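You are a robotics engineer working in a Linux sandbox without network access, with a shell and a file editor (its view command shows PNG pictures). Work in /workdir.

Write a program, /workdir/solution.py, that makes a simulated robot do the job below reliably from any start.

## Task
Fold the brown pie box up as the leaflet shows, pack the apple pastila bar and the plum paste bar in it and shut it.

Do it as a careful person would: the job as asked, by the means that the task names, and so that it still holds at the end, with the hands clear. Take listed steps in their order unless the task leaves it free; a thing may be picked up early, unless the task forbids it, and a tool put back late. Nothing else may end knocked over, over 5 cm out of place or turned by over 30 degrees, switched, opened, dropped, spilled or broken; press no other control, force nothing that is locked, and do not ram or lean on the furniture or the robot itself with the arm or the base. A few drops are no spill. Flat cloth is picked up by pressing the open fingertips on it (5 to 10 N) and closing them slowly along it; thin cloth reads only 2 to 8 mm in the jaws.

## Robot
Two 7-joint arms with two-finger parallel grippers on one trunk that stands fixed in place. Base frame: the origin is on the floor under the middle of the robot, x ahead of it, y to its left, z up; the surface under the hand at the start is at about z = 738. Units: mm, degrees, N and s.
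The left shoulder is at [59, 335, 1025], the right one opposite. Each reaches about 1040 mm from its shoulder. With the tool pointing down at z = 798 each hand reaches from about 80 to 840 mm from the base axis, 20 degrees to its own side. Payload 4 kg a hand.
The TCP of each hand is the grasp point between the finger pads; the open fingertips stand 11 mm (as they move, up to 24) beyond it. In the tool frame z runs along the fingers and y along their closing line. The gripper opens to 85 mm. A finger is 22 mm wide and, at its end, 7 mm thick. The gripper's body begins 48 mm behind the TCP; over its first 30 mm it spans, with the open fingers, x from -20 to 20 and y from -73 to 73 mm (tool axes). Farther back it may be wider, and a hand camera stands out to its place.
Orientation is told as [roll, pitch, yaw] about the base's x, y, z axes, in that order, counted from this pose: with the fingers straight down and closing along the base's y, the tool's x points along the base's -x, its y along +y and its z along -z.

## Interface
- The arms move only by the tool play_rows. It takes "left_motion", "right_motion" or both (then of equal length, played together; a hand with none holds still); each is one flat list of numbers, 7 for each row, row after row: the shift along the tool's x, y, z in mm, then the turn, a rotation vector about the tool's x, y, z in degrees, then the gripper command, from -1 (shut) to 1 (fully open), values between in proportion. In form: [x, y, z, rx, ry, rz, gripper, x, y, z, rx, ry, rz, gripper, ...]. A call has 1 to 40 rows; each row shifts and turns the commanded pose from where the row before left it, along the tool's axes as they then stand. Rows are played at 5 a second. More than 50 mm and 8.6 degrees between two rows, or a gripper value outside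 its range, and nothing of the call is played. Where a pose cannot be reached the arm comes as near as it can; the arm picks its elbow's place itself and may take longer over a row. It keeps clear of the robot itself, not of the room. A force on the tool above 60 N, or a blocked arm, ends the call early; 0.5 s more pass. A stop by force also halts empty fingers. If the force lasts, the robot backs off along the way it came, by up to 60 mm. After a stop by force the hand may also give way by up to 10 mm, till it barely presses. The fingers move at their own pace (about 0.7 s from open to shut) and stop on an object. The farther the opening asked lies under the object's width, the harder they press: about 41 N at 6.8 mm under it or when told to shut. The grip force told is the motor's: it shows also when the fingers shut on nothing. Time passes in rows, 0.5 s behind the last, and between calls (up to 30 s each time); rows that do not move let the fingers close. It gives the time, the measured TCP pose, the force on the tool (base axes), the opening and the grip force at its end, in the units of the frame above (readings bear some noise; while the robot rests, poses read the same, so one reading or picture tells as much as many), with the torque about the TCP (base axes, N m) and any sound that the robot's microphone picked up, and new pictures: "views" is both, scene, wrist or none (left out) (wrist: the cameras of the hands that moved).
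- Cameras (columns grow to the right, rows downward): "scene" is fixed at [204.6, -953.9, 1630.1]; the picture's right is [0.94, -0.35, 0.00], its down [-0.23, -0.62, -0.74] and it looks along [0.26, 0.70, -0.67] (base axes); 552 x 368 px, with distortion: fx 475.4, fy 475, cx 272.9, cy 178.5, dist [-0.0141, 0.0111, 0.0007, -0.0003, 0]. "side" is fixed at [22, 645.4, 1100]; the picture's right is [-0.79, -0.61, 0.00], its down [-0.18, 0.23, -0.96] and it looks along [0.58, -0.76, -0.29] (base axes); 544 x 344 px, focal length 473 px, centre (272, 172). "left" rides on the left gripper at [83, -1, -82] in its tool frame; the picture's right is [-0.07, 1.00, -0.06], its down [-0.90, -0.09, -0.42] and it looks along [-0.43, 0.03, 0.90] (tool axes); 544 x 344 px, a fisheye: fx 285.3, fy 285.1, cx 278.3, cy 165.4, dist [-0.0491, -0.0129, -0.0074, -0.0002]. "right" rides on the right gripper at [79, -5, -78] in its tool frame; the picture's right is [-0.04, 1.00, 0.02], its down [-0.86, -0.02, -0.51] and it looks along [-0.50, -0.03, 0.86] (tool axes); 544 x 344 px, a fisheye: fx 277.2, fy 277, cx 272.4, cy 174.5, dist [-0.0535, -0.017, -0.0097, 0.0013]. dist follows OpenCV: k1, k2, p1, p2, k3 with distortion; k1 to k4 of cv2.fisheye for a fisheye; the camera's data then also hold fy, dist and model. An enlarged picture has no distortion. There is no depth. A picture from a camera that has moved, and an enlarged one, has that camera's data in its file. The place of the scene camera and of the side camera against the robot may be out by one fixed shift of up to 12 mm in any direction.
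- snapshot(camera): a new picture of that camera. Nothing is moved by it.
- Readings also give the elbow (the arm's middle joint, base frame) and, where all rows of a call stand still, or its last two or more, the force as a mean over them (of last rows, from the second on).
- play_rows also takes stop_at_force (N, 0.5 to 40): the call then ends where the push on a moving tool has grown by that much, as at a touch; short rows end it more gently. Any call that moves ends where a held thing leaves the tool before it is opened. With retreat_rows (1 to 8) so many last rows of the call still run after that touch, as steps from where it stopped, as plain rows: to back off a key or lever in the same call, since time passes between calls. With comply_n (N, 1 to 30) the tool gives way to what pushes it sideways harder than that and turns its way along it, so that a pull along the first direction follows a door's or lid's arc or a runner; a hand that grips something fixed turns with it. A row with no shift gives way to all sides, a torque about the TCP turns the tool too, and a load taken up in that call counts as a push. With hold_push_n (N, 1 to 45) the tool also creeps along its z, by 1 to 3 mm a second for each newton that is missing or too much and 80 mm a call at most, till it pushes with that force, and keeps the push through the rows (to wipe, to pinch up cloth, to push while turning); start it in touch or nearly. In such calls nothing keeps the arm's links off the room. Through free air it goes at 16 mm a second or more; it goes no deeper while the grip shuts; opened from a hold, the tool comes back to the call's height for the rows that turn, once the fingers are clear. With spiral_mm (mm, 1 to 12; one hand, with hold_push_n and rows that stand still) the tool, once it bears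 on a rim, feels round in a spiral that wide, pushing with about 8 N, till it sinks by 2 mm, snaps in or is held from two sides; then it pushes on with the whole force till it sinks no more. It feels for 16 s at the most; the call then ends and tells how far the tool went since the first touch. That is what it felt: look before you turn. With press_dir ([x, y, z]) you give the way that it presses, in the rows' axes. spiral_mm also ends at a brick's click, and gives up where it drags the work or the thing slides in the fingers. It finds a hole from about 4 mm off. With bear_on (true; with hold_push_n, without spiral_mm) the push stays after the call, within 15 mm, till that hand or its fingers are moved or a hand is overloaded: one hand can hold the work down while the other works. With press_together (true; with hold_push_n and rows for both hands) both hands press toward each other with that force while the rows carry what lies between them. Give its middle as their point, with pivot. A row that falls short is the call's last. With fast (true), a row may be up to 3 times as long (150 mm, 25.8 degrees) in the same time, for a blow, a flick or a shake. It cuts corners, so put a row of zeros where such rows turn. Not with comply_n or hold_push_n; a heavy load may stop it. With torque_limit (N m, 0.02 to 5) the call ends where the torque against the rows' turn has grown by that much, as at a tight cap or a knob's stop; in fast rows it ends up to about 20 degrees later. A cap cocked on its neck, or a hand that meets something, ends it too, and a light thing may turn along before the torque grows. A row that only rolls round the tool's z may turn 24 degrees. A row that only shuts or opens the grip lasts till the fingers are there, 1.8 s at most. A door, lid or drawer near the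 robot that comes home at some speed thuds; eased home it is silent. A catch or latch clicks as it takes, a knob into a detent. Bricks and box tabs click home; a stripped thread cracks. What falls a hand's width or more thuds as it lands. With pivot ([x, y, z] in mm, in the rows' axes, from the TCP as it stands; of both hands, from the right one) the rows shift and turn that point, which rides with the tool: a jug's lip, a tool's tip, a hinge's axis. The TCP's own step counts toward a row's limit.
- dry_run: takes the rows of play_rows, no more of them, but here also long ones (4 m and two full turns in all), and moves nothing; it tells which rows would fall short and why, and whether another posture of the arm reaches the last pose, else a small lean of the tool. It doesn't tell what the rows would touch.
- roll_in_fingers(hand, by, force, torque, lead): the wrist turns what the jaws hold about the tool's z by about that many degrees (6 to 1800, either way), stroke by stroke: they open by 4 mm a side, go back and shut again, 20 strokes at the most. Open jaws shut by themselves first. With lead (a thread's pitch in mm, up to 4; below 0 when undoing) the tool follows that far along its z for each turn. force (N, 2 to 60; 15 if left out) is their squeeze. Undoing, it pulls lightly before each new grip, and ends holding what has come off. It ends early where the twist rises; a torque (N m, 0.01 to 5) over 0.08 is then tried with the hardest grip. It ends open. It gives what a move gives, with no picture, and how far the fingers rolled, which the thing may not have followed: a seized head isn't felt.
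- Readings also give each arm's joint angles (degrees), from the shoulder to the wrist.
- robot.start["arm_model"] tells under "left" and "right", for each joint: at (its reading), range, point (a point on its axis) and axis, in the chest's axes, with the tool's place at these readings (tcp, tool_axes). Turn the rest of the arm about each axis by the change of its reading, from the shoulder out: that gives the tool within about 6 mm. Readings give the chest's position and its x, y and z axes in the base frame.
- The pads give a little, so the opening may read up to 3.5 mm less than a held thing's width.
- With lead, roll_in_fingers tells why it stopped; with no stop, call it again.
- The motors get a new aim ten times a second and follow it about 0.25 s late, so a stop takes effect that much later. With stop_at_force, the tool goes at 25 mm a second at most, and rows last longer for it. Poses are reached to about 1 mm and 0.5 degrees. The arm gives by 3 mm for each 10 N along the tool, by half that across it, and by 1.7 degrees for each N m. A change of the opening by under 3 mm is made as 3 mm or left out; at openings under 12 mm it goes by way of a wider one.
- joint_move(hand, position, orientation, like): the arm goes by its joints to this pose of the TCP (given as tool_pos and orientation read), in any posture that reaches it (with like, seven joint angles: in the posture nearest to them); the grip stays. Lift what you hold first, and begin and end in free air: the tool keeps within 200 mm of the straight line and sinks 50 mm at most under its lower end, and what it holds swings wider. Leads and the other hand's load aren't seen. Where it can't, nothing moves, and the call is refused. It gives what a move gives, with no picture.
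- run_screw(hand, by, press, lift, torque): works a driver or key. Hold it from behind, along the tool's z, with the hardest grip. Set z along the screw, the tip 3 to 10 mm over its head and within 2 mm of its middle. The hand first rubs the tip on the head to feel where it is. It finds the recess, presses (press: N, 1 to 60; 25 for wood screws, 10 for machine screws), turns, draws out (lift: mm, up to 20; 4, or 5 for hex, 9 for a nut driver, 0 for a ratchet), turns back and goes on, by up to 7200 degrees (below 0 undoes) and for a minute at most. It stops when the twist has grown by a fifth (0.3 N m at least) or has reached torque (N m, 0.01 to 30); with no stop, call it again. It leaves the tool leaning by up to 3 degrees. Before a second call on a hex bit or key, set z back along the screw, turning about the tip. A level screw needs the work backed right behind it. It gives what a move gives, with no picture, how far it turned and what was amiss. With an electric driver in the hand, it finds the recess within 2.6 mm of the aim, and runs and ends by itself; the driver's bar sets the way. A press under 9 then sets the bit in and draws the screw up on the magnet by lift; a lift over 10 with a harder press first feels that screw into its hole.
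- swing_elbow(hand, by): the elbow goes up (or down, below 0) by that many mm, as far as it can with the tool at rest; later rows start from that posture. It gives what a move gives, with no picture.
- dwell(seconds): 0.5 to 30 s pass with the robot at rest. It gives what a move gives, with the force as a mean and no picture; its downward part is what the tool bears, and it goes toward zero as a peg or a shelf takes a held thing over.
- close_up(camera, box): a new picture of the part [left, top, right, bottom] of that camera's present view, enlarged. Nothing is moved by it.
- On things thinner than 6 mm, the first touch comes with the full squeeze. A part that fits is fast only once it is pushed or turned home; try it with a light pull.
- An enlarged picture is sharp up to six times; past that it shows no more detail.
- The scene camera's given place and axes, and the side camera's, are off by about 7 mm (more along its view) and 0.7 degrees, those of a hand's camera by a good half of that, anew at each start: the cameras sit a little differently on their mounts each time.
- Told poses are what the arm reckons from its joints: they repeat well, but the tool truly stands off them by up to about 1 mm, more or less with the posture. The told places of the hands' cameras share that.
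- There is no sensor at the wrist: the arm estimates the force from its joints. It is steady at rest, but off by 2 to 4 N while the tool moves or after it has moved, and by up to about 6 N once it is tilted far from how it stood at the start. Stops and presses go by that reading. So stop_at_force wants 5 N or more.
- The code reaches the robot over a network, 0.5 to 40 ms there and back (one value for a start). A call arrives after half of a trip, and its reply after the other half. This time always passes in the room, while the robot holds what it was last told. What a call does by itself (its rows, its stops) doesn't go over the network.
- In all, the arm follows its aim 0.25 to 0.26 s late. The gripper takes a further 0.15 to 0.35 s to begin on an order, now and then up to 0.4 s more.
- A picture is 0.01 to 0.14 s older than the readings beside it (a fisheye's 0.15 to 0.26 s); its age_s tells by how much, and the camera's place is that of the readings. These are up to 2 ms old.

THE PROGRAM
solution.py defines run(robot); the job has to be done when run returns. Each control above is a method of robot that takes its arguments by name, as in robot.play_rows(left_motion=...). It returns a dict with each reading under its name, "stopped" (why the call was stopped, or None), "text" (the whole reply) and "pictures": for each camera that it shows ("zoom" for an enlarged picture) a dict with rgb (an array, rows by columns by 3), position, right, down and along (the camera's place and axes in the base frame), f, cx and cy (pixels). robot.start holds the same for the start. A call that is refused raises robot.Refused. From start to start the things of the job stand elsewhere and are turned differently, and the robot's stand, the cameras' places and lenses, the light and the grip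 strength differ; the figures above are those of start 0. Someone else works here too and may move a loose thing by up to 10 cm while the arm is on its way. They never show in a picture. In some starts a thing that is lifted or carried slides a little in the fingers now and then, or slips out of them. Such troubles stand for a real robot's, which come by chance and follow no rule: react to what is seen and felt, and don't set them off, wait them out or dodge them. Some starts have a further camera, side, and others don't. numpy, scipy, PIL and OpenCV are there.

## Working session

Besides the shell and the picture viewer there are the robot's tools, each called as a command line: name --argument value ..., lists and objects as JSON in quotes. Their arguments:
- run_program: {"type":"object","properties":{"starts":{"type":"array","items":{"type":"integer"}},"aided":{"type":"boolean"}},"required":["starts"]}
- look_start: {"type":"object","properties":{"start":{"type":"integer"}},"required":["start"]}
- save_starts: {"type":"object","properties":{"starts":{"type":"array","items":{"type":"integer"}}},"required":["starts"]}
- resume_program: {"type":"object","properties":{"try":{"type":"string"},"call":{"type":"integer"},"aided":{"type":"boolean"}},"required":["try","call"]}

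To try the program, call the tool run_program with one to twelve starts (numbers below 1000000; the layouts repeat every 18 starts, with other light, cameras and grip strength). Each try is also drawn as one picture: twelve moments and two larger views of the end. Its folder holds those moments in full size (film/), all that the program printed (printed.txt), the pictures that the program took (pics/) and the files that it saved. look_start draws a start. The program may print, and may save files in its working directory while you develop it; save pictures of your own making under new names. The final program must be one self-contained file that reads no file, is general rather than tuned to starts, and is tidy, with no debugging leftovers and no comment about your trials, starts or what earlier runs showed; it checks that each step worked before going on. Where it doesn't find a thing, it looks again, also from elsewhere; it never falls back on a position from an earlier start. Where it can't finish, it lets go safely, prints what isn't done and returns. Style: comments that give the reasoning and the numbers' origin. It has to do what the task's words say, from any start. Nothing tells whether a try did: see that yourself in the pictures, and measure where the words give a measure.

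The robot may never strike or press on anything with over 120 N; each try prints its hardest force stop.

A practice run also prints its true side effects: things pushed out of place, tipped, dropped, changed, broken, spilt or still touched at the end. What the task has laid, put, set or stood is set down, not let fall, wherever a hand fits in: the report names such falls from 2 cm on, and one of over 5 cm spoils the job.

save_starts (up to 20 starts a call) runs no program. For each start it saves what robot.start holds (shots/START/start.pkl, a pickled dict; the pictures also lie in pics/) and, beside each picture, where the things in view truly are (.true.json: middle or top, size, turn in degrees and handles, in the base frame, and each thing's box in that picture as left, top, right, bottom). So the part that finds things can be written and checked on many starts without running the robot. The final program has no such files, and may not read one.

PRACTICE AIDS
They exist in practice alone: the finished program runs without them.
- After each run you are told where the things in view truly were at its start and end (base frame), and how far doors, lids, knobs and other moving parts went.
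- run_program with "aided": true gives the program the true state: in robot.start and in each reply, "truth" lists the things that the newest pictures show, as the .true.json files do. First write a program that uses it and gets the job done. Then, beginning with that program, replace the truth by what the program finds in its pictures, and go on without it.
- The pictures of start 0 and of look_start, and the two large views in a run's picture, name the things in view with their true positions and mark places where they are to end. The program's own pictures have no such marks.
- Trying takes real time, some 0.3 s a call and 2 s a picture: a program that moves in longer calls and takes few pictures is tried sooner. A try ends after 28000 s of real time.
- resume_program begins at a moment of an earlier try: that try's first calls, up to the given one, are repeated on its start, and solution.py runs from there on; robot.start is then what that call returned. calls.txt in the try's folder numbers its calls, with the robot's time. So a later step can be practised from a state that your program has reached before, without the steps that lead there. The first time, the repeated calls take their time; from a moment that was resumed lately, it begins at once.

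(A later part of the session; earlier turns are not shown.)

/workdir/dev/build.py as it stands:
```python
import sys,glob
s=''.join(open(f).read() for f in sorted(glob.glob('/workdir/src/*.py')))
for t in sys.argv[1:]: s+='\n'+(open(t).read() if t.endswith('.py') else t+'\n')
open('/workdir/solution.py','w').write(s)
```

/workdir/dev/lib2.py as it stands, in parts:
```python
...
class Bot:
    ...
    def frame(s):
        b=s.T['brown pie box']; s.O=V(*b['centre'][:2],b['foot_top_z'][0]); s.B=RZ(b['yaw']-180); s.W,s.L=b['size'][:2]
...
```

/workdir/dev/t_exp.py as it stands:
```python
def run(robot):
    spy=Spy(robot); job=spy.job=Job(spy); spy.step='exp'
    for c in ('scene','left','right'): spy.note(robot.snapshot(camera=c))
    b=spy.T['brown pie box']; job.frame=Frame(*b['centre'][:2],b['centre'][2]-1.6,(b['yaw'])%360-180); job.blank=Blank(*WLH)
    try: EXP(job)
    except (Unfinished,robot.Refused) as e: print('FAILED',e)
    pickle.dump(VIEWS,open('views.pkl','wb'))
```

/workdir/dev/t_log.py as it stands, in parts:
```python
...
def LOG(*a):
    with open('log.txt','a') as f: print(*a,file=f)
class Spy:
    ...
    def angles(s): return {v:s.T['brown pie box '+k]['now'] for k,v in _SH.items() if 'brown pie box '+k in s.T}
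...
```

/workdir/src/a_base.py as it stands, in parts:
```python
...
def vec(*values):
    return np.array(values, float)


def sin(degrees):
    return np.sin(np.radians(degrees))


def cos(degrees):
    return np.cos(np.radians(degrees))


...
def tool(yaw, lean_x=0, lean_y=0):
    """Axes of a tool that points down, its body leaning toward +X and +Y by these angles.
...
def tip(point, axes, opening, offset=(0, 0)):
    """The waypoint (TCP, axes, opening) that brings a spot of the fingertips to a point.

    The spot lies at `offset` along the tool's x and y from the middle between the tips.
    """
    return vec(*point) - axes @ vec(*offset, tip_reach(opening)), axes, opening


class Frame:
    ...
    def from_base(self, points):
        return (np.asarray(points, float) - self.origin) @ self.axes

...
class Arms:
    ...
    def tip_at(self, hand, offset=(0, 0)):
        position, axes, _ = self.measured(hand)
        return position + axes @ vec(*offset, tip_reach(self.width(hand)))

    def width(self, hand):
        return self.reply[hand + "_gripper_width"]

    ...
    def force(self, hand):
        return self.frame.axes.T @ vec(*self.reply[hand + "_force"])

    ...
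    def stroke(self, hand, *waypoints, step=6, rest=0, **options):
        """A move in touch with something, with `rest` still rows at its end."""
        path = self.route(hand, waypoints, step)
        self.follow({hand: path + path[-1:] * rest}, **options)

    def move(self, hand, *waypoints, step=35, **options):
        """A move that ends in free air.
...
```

```bash
cd /workdir && for r in 080 081 082 083 084 085 086; do echo "== $r"; sed -n '/^def EXP/,$p' runs/${r}_*/solution.py | grep -v "def at\|def reached\|point = \|LOG(\|back = \|crease = " | cut -c1-210; grep '^      ' runs/${r}_*/log.txt | sed -E 's/ +/ /g' | tr '\n' ';' | cut -c1-1500; echo; done
```

```text
== 080
def EXP(self):
    hand='right'; side=-1; length=self.blank.height; axes=tool(90)
    ims=[]
    def pic(): ims.append(self.robot.close_up(camera='right',box=[232,200,322,290])['pictures']['zoom']['rgb'])
    self.move(hand, at(length + 9, 100), at(length + 9, 9))
    self.stroke(hand, at(length + 9, -2), step=3, rest=1)
    table = reached()[1]; pic()
    self.stroke(hand, at(length - 8, table - 2), step=3, rest=1)
    radius = reached()[0]; pic()
    for a in (0,1.5,3,6,9,12):
        self.stroke(hand,at(length - 8 + radius * (cos(a) - 1), table + radius * sin(a))); reached()
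        if a in(3,9): pic()
    cv2.imwrite('z.png',np.hstack([cv2.resize(i,(400,400)) for i in ims])[...,::-1])
 59.17 -0.41 [-3.2 -0.9 5.3] 0.0 [-0.2, 0.1, 77.1]; 47.52 -0.57 [-10.9 0.6 6.1] -0.0 [0.3, 0.1, 77.2]; 47.54 -0.58 [-10.8 2.1 3.4] -0.0 [0.4, 0.0, 77.3]; 47.54 -0.48 [-9.3 0.6 -0.6] 0.1 [0.4, 0.1, 77.2]; 47.27 0.32 [-8.5 0.8 -0.6] 1.0 [0.4, 0.1, 77.2]; 46.93 2.4 [-10.1 1.7 -2. ] 3.5 [0.5, 0.1, 77.2]; 46.75 4.82 [-8. 1.4 -2.1] 6.3 [0.4, 0.1, 77.2]; 46.23 6.7 [-8.5 1.8 -1.4] 8.5 [0.5, 0.1, 77.3];

== 081
def EXP(self):
  for side in -1,1:
    hand='right'; length=self.blank.height; axes=tool(90)
    self.move(hand, self.shifted(hand,(0,0,100)) if side>0 else at(length + 9, 100),at(length + 9, 100), at(length + 9, 9))
    self.stroke(hand, at(length + 9, -2), step=3, rest=1)
    table = reached()[1]
    self.stroke(hand, at(length - 8, table - 2), step=3, rest=1)
    radius = reached()[0]
    sw=lambda *A:[at(length - 8 + radius * (cos(a) - 1), table + radius * sin(a)) for a in A]
    for A in (0,0,0),(3,6),(9,12),(15,18),(21,24),(27,30,33,36):
        self.follow({hand:sw(*A)},**(dict(hold_push_n=11, press_dir=(-outward @ axes).tolist()) if side<0 else {})); reached()
    self.move(hand, at(length + 14, table + 22), step=6)
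 59.47 -0.64 [-1.4 0.8 4.6] 0.0; 47.34 -0.6 [-11.8 1.2 7. ] -0.0; 47.22 -0.6 [-10.1 1. 2.3] 0.0; 46.83 2.09 [-8.9 3.2 -0.2] 3.2; 46.0 6.67 [-10.4 0.5 -1.8] 8.5; 44.67 11.16 [-10.1 2.9 -3.4] 13.8; 36.39 18.16 [-0.9 0.3 -0.2] 0.1; 20.56 27.48 [-0.9 0.6 0.1] 0.1; 58.83 -0.86 [-2. 0.9 1.9] 0.0; 47.79 -0.65 [7.5 1.6 0.1] 0.0; 47.4 0.35 [ 8.2 1.4 -1.5] 1.5; 46.81 4.35 [ 8.4 1.7 -2. ] 6.2; 45.76 9.75 [ 8.2 1.1 -3. ] 12.4; 44.41 14.06 [ 7.9 1.9 -2.3] 17.8; 42.51 18.86 [ 7.1 1.1 -1.9] 23.5; 33.8 27.34 [-1.7 0.7 0. ] 7.6;

== 082
def EXP(self):
  for side in -1,1:
    hand='right'; length=self.blank.height; axes=tool(90)
    self.move(hand, self.shifted(hand,(0,0,100)) if side>0 else at(length + 9, 100),at(length + 9, 100), at(length + 9, 9))
    self.stroke(hand, at(length + 9, -2), step=3, rest=1)
    table = reached()[1]
    self.stroke(hand, at(length - 8, table - 2), step=3, rest=1)
    reached()
    for d in 6,10: self.stroke(hand, at(length - 8, table - d), step=3, rest=1); radius = reached()[0]
    sw=lambda *A:[at(length - 8 + radius * (cos(a) - 1), table + radius * sin(a)) for a in A]
    for A in (0,0,0),(3,6),(9,12),(15,18),(21,24),(27,30,33,36):
        self.follow({hand:sw(*A)},**(dict(hold_push_n=11, press_dir=(-outward @ axes).tolist()) if side<0 else {})); reached()
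    self.move(hand, at(length + 14, table + 22), step=6)
 58.85 -0.64 [-0.7 2.4 2.2] 0.0; 47.36 -0.57 [-9.8 1. 7. ] -0.0; 47.31 -0.66 [-11.2 -0.9 15.9] -0.0; 47.31 -0.66 [-13. -2.1 24.5] -0.0; 47.33 -0.57 [-8.3 1. 2.4] 0.0; 46.45 2.09 [-9.7 1.6 -0.3] 3.1; 45.61 6.39 [-9.7 1.5 -2.2] 8.4; 44.29 10.87 [-11. 2.2 -1.4] 13.4; 42.73 15.38 [-9.3 0.6 -3.4] 18.5; 32.16 26.99 [-2.7 1.8 -1.8] 7.2; 58.8 -0.66 [-2.7 0.4 1.2] 0.0; 47.93 -0.64 [ 8.2 1.4 -0.3] 0.1; 48.09 -0.75 [6. 0.8 5.3] -0.0; 48.19 -0.85 [ 3.3 -0.1 11.1] -0.0; 47.66 0.46 [ 8.1 0.8 -2.1] 1.5; 47.05 4.56 [ 8. 0.2 -1.8] 6.4; 45.95 9.46 [ 8.1 1.2 -2.7] 12.1; 44.69 14.37 [ 8.4 1. -2.1] 17.9; 42.91 18.26 [ 8.5 0.4 -0.9] 23.2; 33.54 27.35 [-2.2 0.9 -0.8] 9.5;

== 083
def EXP(self):
  for side in -1,1:
    hand='right'; length=self.blank.height; axes=tool(90)
    self.move(hand, self.shifted(hand,(0,0,100)) if side>0 else at(length + 9, 100),at(length + 9, 100), at(length + 9, 9))
    for AA in [((0,0,0,3,6,9,9),(6,3,3)),((0,0,0,3,6,9,12,*[15]*8),(12,9,6,3,3)),((0,0,0,*range(3,19,3)),range(21,37,3),range(39,61,3))]:
        self.stroke(hand, at(length + 9, -2), step=3, rest=1)
        table = reached()[1]
        self.stroke(hand, at(length - 8, table - 2), step=3, rest=1)
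        radius = reached()[0]
        sw=lambda *A:[at(length - 8 + radius * (cos(a) - 1), table + radius * sin(a)) for a in A]
        for A in AA:
            self.follow({hand:sw(*A)},hold_push_n=11, press_dir=(-outward @ axes).tolist()); o,z=reached()
 58.85 -0.64 [-0.7 2.4 2.2] 0.0; 47.36 -0.67 [-9.9 1.4 7.6] -0.0; 45.79 4.38 [-10.5 1.5 -2.4] 6.0; 45.92 -0.12 [-11.5 1.4 0.9] 0.7; 58.56 -0.1 [-1.3 0.7 -0.7] 1.1; 59.26 -0.65 [-0.8 0.8 1.8] 1.1; 46.46 -0.51 [-10. 2.3 6.4] 1.0; 44.29 8.33 [-10.9 1.3 -2.5] 11.8; 44.95 0.23 [-11. 2.1 0.6] 1.8; 57.85 -0.06 [-1.2 0.9 0.4] 1.4; 58.02 -0.55 [-1.9 1.9 3. ] 1.4; 45.78 -0.51 [-8.1 2.6 5.7] 1.3; 42.52 10.58 [-11.5 2.9 -2.1] 13.9; 27.88 26.3 [-1.4 0.4 -0.4] 3.3; -0.93 39.5 [-2.1 1.2 -1.4] 3.3; 42.67 25.4 [-1.5 0.6 0.3] 3.3; 59.29 -0.72 [-3.5 0.5 3.4] 0.0; 49.02 -0.84 [ 9.2 2. -0.6] -0.0; 46.11 8.16 [10.3 -1.4 -2.7] 10.5; 46.22 3.85 [10.9 -0.1 0.4] 5.2; 58.4 3.3 [-2.9 1.6 -0.2] 1.0; 58.96 -0.64 [-1.8 -0.5 1.3] 1.0; 46.87 -0.74 [ 7.4 1.8 -0.7] 1.0; 41.99 12.72 [10.5 0.1 -1.2] 17.1; 43.35 4.8 [11.4 -0.6 0.5] 7.5; 55.07 4.95 [-2.4 1.3 -0.9] 4.7; 58.92 -0.95 [-2.8 1. 2.6] 4.7; 49.03 0.13 [9.8 1.4 0.6] 5.3; 44.02 15.86 [ 9.1 0.1 -2.1] 24.3; 27.7 27.66 [-1.8 2.3 -1. ] 12.2; -29.21 41.95 [-0.6 0.3 -1. ] 12.2; 15.13 25.16 [-1.4 1.3 0.2] 12.2;

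== 084
def EXP(self):
  for side in -1,1:
    hand='right'; length=self.blank.height
    for opening,lean,F,AA in [(70,4,11,((0,0,0,*range(3,19,3)),range(21,31,3))),(70,8,9,((0,0,0,*range(3,19,3)),range(21,37,3),range(39,55,3)))]:
        if lean==4: self.move(hand, self.shifted(hand,(0,0,100)) if side>0 else at(length + 9, 100),at(length + 9, 100))
        self.move(hand, at(length + 9, 9))
        self.stroke(hand, at(length + 9, -2), step=3, rest=1)
        table = reached()[1]
        self.stroke(hand, at(length - 8, table - 1), step=3, rest=1)
        radius = reached()[0]
        sw=lambda *A:[at(length - 8 + radius * (cos(a) - 1), table + radius * sin(a)) for a in A]
        for A in AA:
            self.follow({hand:sw(*A)},hold_push_n=F, press_dir=(-outward @ axes).tolist()); o,z=reached()
 58.41 0.08 [-1.3 2. 3.8] 70.8 0.0; 47.21 -0.01 [-10.3 2. 1.8] 72.4 -0.0; 38.56 14.96 [-2.3 1.3 -0.9] 70.4 0.1; 25.29 24.4 [-2.5 1.3 -1.2] 70.4 0.1; 51.8 25.1 [-1.6 2.3 -0.7] 70.4 0.1; 59.3 0.04 [-1.6 1.7 5.2] 70.8 0.1; 47.04 0.45 [-8.5 1.6 3.5] 72.4 0.0; 40.23 14.94 [-1.8 1.6 -0.3] 70.4 0.0; 24.37 27.54 [-2.3 1. -1.1] 70.4 0.0; 6.23 37.64 [-2.7 1.6 -0.4] 70.4 0.0; 45.44 25.04 [-1.7 1.5 -0.1] 70.4 0.0; 59.75 -0.32 [-2.3 0.6 2. ] 70.4 0.0; 47.89 0.63 [ 6.3 1.2 -0.4] 72.4 1.0; 42.67 16.18 [ 8.2 0.1 -2. ] 72.8 19.2; 37.19 26.54 [ 7.6 -0.3 1.1] 72.8 32.7; 58.2 25.38 [-1.7 1.8 -0.8] 70.4 10.4; 60.52 0.1 [-2.4 2.5 2.6] 70.8 10.4; 44.72 0.38 [2.8 0.1 0.3] 71.2 10.6; 39.03 15.82 [ 6.6 3.2 -1.1] 72.4 29.6; 29.69 28.14 [ 5.1 1. -0.6] 72.0 47.8; 15.32 37.9 [2.9 2.5 1. ] 71.6 68.2; 51.31 25.56 [-1.8 1.6 0.1] 70.4 31.8;

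== 085
def EXP(self):
  for side in -1,1:
    hand='right'; length=self.blank.height
    for opening,lean,F,AA in [(0,0,14-side,((0,0,0,*range(3,37,3)),)),(70,5,10-side,((0,0,0,*range(3,52,3)),))]:
        if lean==0: self.move(hand, self.shifted(hand,(0,0,100)) if side>0 else at(length + 9, 100),at(length + 9, 100))
        self.move(hand, at(length + 9, 9))
        self.stroke(hand, at(length + 9, -2), step=3, rest=1)
        table = reached()[1]
        self.stroke(hand, at(length - 8, table - 1), step=3, rest=1)
        radius = reached()[0]
        sw=lambda *A:[at(length - 8 + radius * (cos(a) - 1), table + radius * sin(a)) for a in A]
        for A in AA:
            self.follow({hand:sw(*A)},hold_push_n=F, press_dir=(-outward @ axes).tolist()); o,z=reached()
 58.97 -0.46 [-1.3 0.9 1.9] 0.0 0.0; 47.01 -0.63 [-11.4 1.2 4.5] 0.0 -0.0; 12.47 27.55 [-1.6 0.6 -0.5] 0.0 0.0; 40.37 25.26 [-1.6 1.5 -0.5] 0.0 0.0; 58.56 0.17 [-2. 0.7 3.2] 70.8 -0.0; 43.95 -0.02 [-5.9 0.9 1.2] 71.2 -0.0; 3.8 33.84 [-2.3 1. -0.5] 70.0 0.0; 40.12 24.58 [-0.8 0.7 -0.1] 70.0 0.0; 59.26 -0.76 [-1.2 1.8 0.7] 0.0 0.0; 48.82 -0.17 [8.8 0.1 0.3] 0.0 0.6; -5.57 27.83 [-2.5 0.7 -1.3] 0.0 0.1; 23.88 24.74 [-2.2 1.7 0.6] 0.0 0.1; 59.77 -0.01 [-2.1 1. 3.1] 70.4 -0.0; 45.79 0.33 [ 5.2 1.9 -1.1] 71.6 0.3; -15.22 35.31 [-1.5 1. -1.2] 70.0 2.1; 22.27 24.86 [-0.7 1.5 -0.8] 70.0 2.1;

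== 086
def EXP(self):
    hand='right'; side=-1; length=self.blank.height; axes=tool(90)
    ims=[]
    def pic(): ims.append(self.robot.close_up(camera='right',box=[245,222,305,272])['pictures']['zoom']['rgb'])
    self.move(hand, at(length + 9, 100), at(length + 9, 9))
    self.stroke(hand, at(length + 9, -1), step=3, rest=1)
    table = reached()[1]; pic()
    for o in 1,-1,-2,-3,-4,-6: self.stroke(hand, at(length+o, table), step=3, rest=3); radius = reached()[0]
    pic()
    for a in (3,6,9,12,14,16,18,20,22,24,27,30,33,36):
        self.stroke(hand,at(length - 6 + radius * (cos(a) - 1), table + radius * sin(a)),rest=3); reached()
        if a>8 and self.robot.angles()['ns']<a-8: break
        if a>8: pic()
    cv2.imwrite('z.png',np.hstack([cv2.resize(i,(420,350)) for i in ims[:3]+ims[-1:]])[...,::-1])
 59.45 -0.61 [-0.7 0.9 1.3] 0.0 d 0.01; 50.95 -0.41 [-1.9 1. 0.6] 0.0 d -0.19; 49.22 -0.61 [-2.5 1.1 -0.2] 0.0 d 0.01; 48.19 -0.41 [-2.7 1.3 -0.1] -0.0 d -0.19; 47.99 -0.62 [-3.2 1.9 1.8] 0.0 d 0.02; 47.62 -0.35 [-4.9 0.9 1.2] 0.0 d -0.25; 47.59 -0.51 [-7.7 0.4 1.7] -0.0 d -0.09; 47.48 1.0 [-5.4 2. -1.7] 1.6 d -0.24; 47.28 2.79 [-7.6 2.3 -1.3] 3.7 d -0.23; 47.03 5.19 [-6. 1.4 -2.3] 6.4 d -0.33; 46.5 6.98 [-6.2 1.5 -2.3] 8.4 d -0.42; 42.77 10.95 [-1.1 2.4 0.5] -0.0 d -11.55;
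```

```bash
cd /workdir
cat > tmp/e1.py <<'E'
WLH=142,165,50
def EXP(self):
  for side in -1,1:
    hand='right'; length=self.blank.height; axes=tool(90); nm='ns' if side<0 else 'fs'
    crease = vec(side * self.blank.side, self.blank.front - 105, 0); outward=vec(side,0,0)
    back = (0, -7 * np.sign(outward @ axes[:, 1]))
    def at(out, z): return tip(crease + outward * out + (0, 0, z), axes, 0, back)
    def reached():
        point = self.tip_at(hand, back) - crease; a=self.robot.angles()[nm]; b=self.robot.T['brown pie box']
        LOG('     ',round(point @ outward,2), round(point[1],1),round(point[2],2),self.force(hand).round(1),a,'d',round(49*sin(a)-point[2]-0.6,2),self.frame.from_base(b['centre']).round(1),round(b['yaw']-180-self.frame.yaw,1),self.force('left').round(),self.width(hand)); return point @ outward, point[2]
    self.move(hand, at(length + 9, 100), at(length + 9, 9))
    self.stroke(hand, at(length + 9, -3), step=3, rest=1)
    table = reached()[1]
    self.stroke(hand, at(length - 8, table - 2), step=3, rest=1)
    radius = reached()[0]
    for a in range(0,40,3):
        self.stroke(hand,at(length - np.interp(a,(3,18),(8,16)) + radius * (cos(a) - 1), table + radius * sin(a)),step=1.5); reached()
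        if a>15 and self.robot.angles()[nm]<a-12: break
    self.move(hand, at(length + 14, table + 22), step=6); reached()
    self.move(hand, at(length + 14, 100))
E
python3 dev/build.py dev/t_log.py dev/t_exp.py tmp/e1.py
```

```text
(no output)
```

resume_program --try "073_start109" --call 33 --aided true

```text
start 109: the program ran to its end; ended at 170 s after 41 calls; force stops 0; side effects: pie box is still touched; picture: runs/089_start109/film.png
truly, at the start (base frame, mm): brown pie box middle [605.0, -243.0, 743.0], turned 147.0 degrees; apple pastila bar middle [727.0, 136.0, 762.0], turned -122.0 degrees; brown pie box inside top [604.0, -245.0, 744.0], turned 147.0 degrees; plum paste bar middle [769.0, 92.0, 762.0], turned -124.0 degrees; brown pie box right back ear middle [467.0, -280.0, 743.0], turned to 0.0 degrees (shut 90.0, open 0.0); brown pie box right side middle [526.0, -191.0, 743.0], turned to -0.0 degrees (shut 90.0, open 0.0); brown pie box back wall middle [547.0, -333.0, 743.0], turned to -0.0 degrees (shut 90.0, open 0.0); brown pie box right lid wing middle [418.0, -374.0, 743.0], turned to 0.0 degrees (shut 90.0, open 0.0); brown pie box lid middle [491.0, -418.0, 743.0], turned to 0.0 degrees (shut 90.0, open 0.0); brown pie box right front ear middle [584.0, -103.0, 743.0], turned to -0.0 degrees (shut 90.0, open 0.0); brown pie box left back ear middle [627.0, -385.0, 743.0], turned to 0.0 degrees (shut 90.0, open 0.0); brown pie box left side middle [685.0, -296.0, 743.0], turned to -0.0 degrees (shut 90.0, open 0.0); brown pie box front wall middle [664.0, -154.0, 743.0], turned to -0.0 degrees (shut 90.0, open 0.0); brown pie box left lid wing middle [560.0, -467.0, 743.0], turned to 0.0 degrees (shut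 90.0, open 0.0); brown pie box wall top middle [680.0, -131.0, 743.0], turned to -0.0 degrees (shut 90.0, open 0.0); brown pie box lid flap middle [437.0, -499.0, 743.0], turned to 0.0 degrees (shut 90.0, open 0.0)
truly, at the end (base frame, mm): brown pie box middle [576.0, -237.0, 743.0], turned 166.0 degrees; apple pastila bar middle [727.0, 136.0, 762.0], turned -122.0 degrees; brown pie box inside top [575.0, -239.0, 744.0], turned 166.0 degrees; plum paste bar middle [769.0, 92.0, 762.0], turned -124.0 degrees; brown pie box front wall middle [601.0, -133.0, 743.0], turned to 0.1 degrees (shut 90.0, open 0.0); brown pie box wall top middle [608.0, -106.0, 743.0], turned to 0.1 degrees (shut 90.0, open 0.0); brown pie box inner wall middle [614.0, -79.0, 743.0], turned to -0.0 degrees (shut 90.0, open 0.0); brown pie box left front ear middle [692.0, -156.0, 750.0], turned to 0.0 degrees (shut 90.0, open 0.0); brown pie box right front ear middle [509.0, -112.0, 748.0], turned to 0.0 degrees (shut 90.0, open 0.0); brown pie box left side middle [668.0, -259.0, 750.0], turned to 16.7 degrees (shut 90.0, open 0.0); brown pie box right side middle [484.0, -215.0, 748.0], turned to 12.4 degrees (shut 90.0, open 0.0); brown pie box left back ear middle [643.0, -363.0, 750.0], turned to 0.0 degrees (shut 90.0, open 0.0); brown pie box back wall middle [551.0, -341.0, 743.0], turned to 0.0 degrees (shut 90.0, open 0.0); brown pie box right back ear middle [459.0, -318.0, 748.0], turned to 0.0 degrees (shut 90.0, open 0.0); pie box leaflet middle [945.0, -250.0, 874.0], turned -99.0 degrees; brown pie box left lid wing middle [609.0, -463.0, 743.0], turned to 0.0 degrees (shut 90.0, open 0.0)
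truly, parts that move: brown pie box right back ear turns from 90 (shut) to 0 (open) degrees: 0 at the start, 0 to 0 on the way, 0 at the end; brown pie box right side turns from 90 (shut) to 0 (open) degrees: -0 at the start, -0 to 34.7 on the way, 12.4 at the end; brown pie box back wall turns from 90 (shut) to 0 (open) degrees: -0 at the start, -0 to -0 on the way, 0 at the end; brown pie box right lid wing turns from 90 (shut) to 0 (open) degrees: 0 at the start, 0 to 0 on the way, 0 at the end; brown pie box lid turns from 90 (shut) to 0 (open) degrees: 0 at the start, 0 to 0 on the way, -0 at the end; brown pie box right front ear turns from 90 (shut) to 0 (open) degrees: -0 at the start, -0 to -0 on the way, 0 at the end; brown pie box left back ear turns from 90 (shut) to 0 (open) degrees: 0 at the start, 0 to 0 on the way, 0 at the end; brown pie box left side turns from 90 (shut) to 0 (open) degrees: -0 at the start, -0 to 43 on the way, 16.7 at the end
```

```bash
cd /workdir && grep '^      ' runs/089_*/log.txt
```

```text
      58.43 0.6 -0.6 [-2.   1.7  6.2] 0.0 d -0.0 [0.  0.  1.6] 0.0 [-3. -2. 33.] 0.0
      47.4 0.9 -0.61 [-10.5   2.6   6.7] -0.0 d 0.01 [0.  0.  1.6] 0.0 [-3. -2. 33.] 0.0
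      47.38 0.8 -0.61 [-9.1  2.6  2.1] 0.0 d 0.01 [0.  0.  1.6] 0.0 [-3. -2. 33.] 0.0
      47.33 0.6 0.29 [-8.9  2.7 -0.8] 1.1 d 0.05 [0.  0.  1.6] 0.0 [-3. -2. 33.] 0.0
      46.91 0.6 2.47 [-9.3  1.6  0.3] 3.6 d 0.01 [0.  0.  1.6] 0.0 [-3. -2. 33.] 0.0
      45.96 0.1 4.15 [-10.9   1.7  -1.6] 5.6 d 0.04 [1.  0.2 1.6] 1.0 [-3. -2. 33.] 0.0
      44.64 -1.0 5.93 [-11.3   0.2  -1.4] 7.6 d -0.05 [1.9 0.4 1.6] 1.0 [-2. -2. 33.] 0.0
      43.57 -1.4 8.72 [-11.9  -0.7  -2.2] 10.6 d -0.31 [1.9 0.4 1.6] 1.0 [-2. -1. 34.] 0.0
      41.83 -2.0 10.71 [-13.7  -0.1  -1.7] 13.0 d -0.29 [2.9 0.7 1.6] 2.0 [-1. -2. 33.] 0.0
      41.07 -2.0 12.4 [-14.6  -0.8  -1.5] 15.1 d -0.24 [2.9 0.7 1.6] 2.0 [-1. -2. 33.] 0.0
      40.22 -2.1 14.5 [-13.4  -1.8  -1.5] 17.7 d -0.2 [2.9 0.7 1.6] 2.0 [-1. -2. 33.] 0.0
      39.14 -2.4 17.3 [-13.6  -0.9  -1.5] 21.0 d -0.34 [2.9 0.7 1.6] 2.0 [-1. -2. 33.] 0.0
      37.83 -2.1 20.61 [-13.9  -1.7  -0.9] 25.2 d -0.35 [3.9 0.9 1.6] 2.0 [-0. -2. 33.] 0.0
      35.93 -1.8 23.41 [-15.   -2.3   1.1] 29.0 d -0.26 [3.9 0.9 1.6] 2.0 [-0. -2. 33.] 0.0
      34.65 -2.1 25.21 [-14.8  -2.    1.9] 31.6 d -0.14 [3.9 0.9 1.6] 2.0 [-0. -2. 33.] 0.0
      33.14 -1.9 27.51 [-14.3  -0.8   2.8] 34.7 d -0.22 [3.9 0.9 1.6] 2.0 [-0. -2. 33.] 0.0
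      64.66 -0.2 21.36 [-0.8  1.1 -0.5] 12.4 d -11.44 [3.9 0.9 1.6] 2.0 [-1. -2. 33.] 0.0
      59.29 0.4 -0.74 [-2.3  0.9  2.5] 0.0 d 0.14 [3.9 0.9 1.6] 2.0 [-0. -2. 33.] 0.0
      48.86 -1.7 -0.84 [ 9.5  0.5 -0.5] 0.0 d 0.24 [1.9 0.4 1.6] 1.0 [-1. -1. 33.] 0.0
      48.54 -2.3 0.57 [ 9.1  0.7 -1.8] 1.4 d 0.03 [1.9 0.4 1.6] 1.0 [-1. -1. 34.] 0.0
      48.56 -2.4 2.57 [ 9.4  0.2 -1.2] 3.9 d 0.16 [1.  0.2 1.6] 1.0 [-1. -1. 34.] 0.0
      47.24 -2.7 5.46 [ 9.   0.2 -2. ] 7.4 d 0.25 [1.  0.2 1.6] 1.0 [-2. -1. 34.] 0.0
      46.2 -3.4 8.25 [ 9.8 -1.4 -1.8] 10.2 d -0.17 [0.  0.  1.6] 0.0 [-3. -1. 34.] 0.0
      43.62 -4.2 10.95 [10.  -0.8 -0.5] 13.0 d -0.52 [-1.2  0.7  1.6] 0.0 [-3. -0. 35.] 0.0
      42.44 -4.7 13.23 [11.5 -0.9 -1. ] 15.8 d -0.49 [-2.2  0.5  1.6] 0.0 [-4. -0. 35.] 0.0
      40.95 -4.7 15.62 [12.4 -0.7  0.2] 18.8 d -0.43 [-2.2  0.5  1.6] 0.0 [-4. -0. 35.] 0.0
      39.88 -4.6 18.9 [ 9.8 -1.9  0.2] 22.8 d -0.51 [-2.2  0.5  1.6] -1.0 [-4. -0. 35.] 0.0
      38.66 -4.7 21.5 [10.1 -2.  -0.3] 26.2 d -0.47 [-2.2  0.5  1.6] -1.0 [-4. -0. 35.] 0.0
      37.31 -4.8 23.71 [ 9.5 -2.4  0.9] 29.5 d -0.18 [-2.2  0.5  1.6] -1.0 [-4. -0. 35.] 0.0
      35.64 -4.6 26.21 [ 9.3 -2.7  0.5] 32.7 d -0.34 [-2.2  0.5  1.6] -1.0 [-4. -0. 35.] 0.0
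      34.2 -4.7 28.51 [ 8.5 -4.   1.6] 35.9 d -0.38 [-2.2  0.5  1.6] -1.0 [-4. -0. 35.] 0.0
      32.15 -4.4 31.32 [ 8.6 -2.1  1.1] 39.7 d -0.62 [-2.2  0.5  1.6] -1.0 [-4. -0. 35.] 0.0
      30.14 -4.2 33.72 [ 7.5 -2.8  1.8] 43.0 d -0.9 [-2.2  0.5  1.6] -1.0 [-4. -0. 35.] 0.0
      64.18 0.5 21.34 [-1.7  0.2 -0.1] 16.7 d -7.86 [-2.2  0.5  1.6] -1.0 [-4. -0. 35.] 0.0
```

```bash
cd /workdir
sed -n '/^WLH/,$p' runs/079_*/solution.py | cut -c1-250; cut -c1-170 runs/079_*/log.txt; for d in runs/06[89]_* runs/07[013]_*; do [ -f $d/log.txt ] || continue; echo "${d:5} $(grep 'roll_inner_wall+18' $d/log.txt | tail -1| cut -d'|' -f2- | cut -c1-90) $(grep -c 'roll_inner_wall+24' $d/log.txt)"; done
```

```text
WLH=155,149,53
def EXP(self):
    blank=self.blank
    foot=vec(42-self.blank.side,self.blank.front,0); ax=tool(180,-20)
    def inner(y,z,o): return tip(foot+(0,y,z),ax,o,(0,o/2))
    z=self.tip_at('left')[2]
    self.stroke("left", inner(-26,z-3,34), step=3, rest=3)
    for z in 20,16,13,10:
        self.stroke("left", inner(-26,z,34), step=3, rest=2)
    for opening, rise in (20,0),(13, 1), (8, 1), (0, 1), (0, 3), (0, 6), (0, 9):
        z = self.tip_at("left")[2] + rise
        self.stroke("left", tip(foot + (0, -3.5 if opening<20 else -8, z), ax, opening), rest=3)
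        if self.width("left") < 11:
            break
    self.stroke("left", self.measured("left")); self.jaws('left',0)
    self.release("right", 90)
    spot, axes = (blank.side - 22, blank.front - 5), tool(90, 8, -30)
    self.move("right", tip((spot[0], spot[1] - 50, blank.height + 45), axes, 0),
              tip((*spot, blank.height + 12), axes, 0, (7, 0)))
    for force in 20,32, 45:
        self.press("right", force, 12)
1 EXP+5 | l p[-36 67 28] e[-1 1 2] F[1 -1 1] g34.0/1 | ns=90 fs=90 nbe=88 fbe=87 fw=88 wt=87 iw=64
2 EXP+7 | l p[-36 68 22] e[-1 2 2] F[-0 -1 1] g34.0/1 | wt=90
3 EXP+7 | l p[-36 67 18] e[-0 2 2] F[-1 -1 0] g34.0/1 | iw=66
4 EXP+7 | l p[-36 67 15] e[-1 2 2] F[0 -1 0] g34.4/1 | wt=92
5 EXP+7 | l p[-36 68 13] e[-1 2 2] F[-1 -1 1] g34.4/0 | wt=94
6 EXP+10 | l p[-36 65 14] e[-1 -1 2] F[-1 -4 -0] g22.9/6 | wt=87 iw=76
7 EXP+10 | l p[-37 69 15] e[-1 -2 -0] F[1 -6 -4] g15.2/6 | wt=72 iw=100
8 EXP+10 | l p[-37 72 16] e[-1 1 -0] F[-1 -4 -5] g9.6/5 | fw=90 iw=109
9 EXP+13 | l p[-36 72 16] e[-0 0 0] F[2 -4 -6] g9.6/5 |
10 EXP+13 | l p[-37 72 16] e[-0 -0 0] F[2 -4 -4] g9.6/24 | wt=70
11 press+3 | r p[-4 -25 8] e[-4 -2 1] F[0 1 -0] g0.0/15 | brown[-1 2 3 -1 1]
12 release+4 | r p[-2 -25 98] e[-2 -1 0] F[-3 0 -2] g0.0/20 |
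13 EXP+16 | r p[56 76 69] e[0 0 0] F[-1 -1 -2] g0.0/20 |
14 press+3 | r p[56 77 61] e[-0 1 -7] F[-1 -1 18] g0.0/14 |
15 press+3 | r p[56 76 61] e[0 0 -8] F[-3 -2 33] g0.0/15 | wt=80 iw=101 heard: click, click
16 press+3 | r p[56 76 59] e[0 -0 -10] F[-3 -1 44] g0.0/15 | wt=90 iw=91
068_start36  l p[-29 68 27] e[1 0 3] F[0 1 3] g23.5/3 | 4
068_start37  l p[-28 71 25] e[0 -2 1] F[0 0 1] g23.5/1 | 2
068_start38  l p[-35 58 29] e[-0 -1 5] F[0 1 6] g27.3/3 | ffe=90 fw=90 wt=24 iw=127 2
068_start39  0
068_start40  l p[-28 65 25] e[-0 -1 1] F[-1 -2 2] g24.0/2 | stopped in row 1 (left hand): the held thi 3
068_start41  l p[-41 60 28] e[1 -1 3] F[1 1 8] g25.2/3 | 2
068_start42  l p[-34 74 27] e[1 0 2] F[2 -0 4] g24.8/3 | wt=97 iw=58 6
068_start43  l p[-39 68 26] e[1 -1 2] F[1 -2 7] g23.1/3 | ns=90 fs=90 fw=89 wt=97 iw=58 2
068_start45  l p[-40 62 25] e[-0 -1 1] F[0 -3 3] g23.7/2 | fw=89 wt=97 iw=56 3
069_start45  0
070_start36  0
071_start39  l p[-35 64 28] e[1 -1 4] F[0 -2 7] g25.7/3 | fw=90 wt=21 iw=128 3
071_start42  l p[-32 75 28] e[2 1 4] F[-1 5 8] g23.2/5 | iw=58 6
071_start44  l p[-38 64 27] e[0 1 3] F[-0 -1 4] g23.9/3 | ns=90 fs=90 fw=89 wt=97 iw=58 2
071_start46  l p[-40 66 25] e[0 0 1] F[1 -2 2] g27.2/1 | iw=67 3
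071_start47  l p[-35 61 25] e[1 0 1] F[1 -0 3] g25.1/2 | ns=89 fs=89 fw=89 wt=92 iw=66 2
071_start48  l p[-36 75 28] e[1 0 4] F[2 3 5] g24.8/3 | ns=90 fs=90 fw=89 wt=97 iw=54 3
071_start49  l p[-38 71 26] e[-0 -2 2] F[-1 0 2] g24.4/1 | ns=90 fs=89 nfe=90 ffe=90 fw=90 iw=136 3
071_start50  l p[-36 63 27] e[1 0 3] F[0 1 2] g27.2/3 | 4
071_start51  l p[-29 64 26] e[1 -1 2] F[-3 -2 2] g24.4/2 | wt=28 iw=124 2
071_start53  l p[-40 66 26] e[-1 -0 1] F[1 -2 4] g25.1/2 | ns=90 fs=90 fw=89 wt=95 iw=62 4
073_start109  0
073_start111  l p[-35 65 27] e[1 0 3] F[1 1 4] g25.5/2 | ns=90 fs=90 fw=89 wt=97 iw=55 5
073_start117  l p[-37 63 28] e[2 1 4] F[1 2 7] g22.3/3 | fw=89 wt=98 iw=57 5
```

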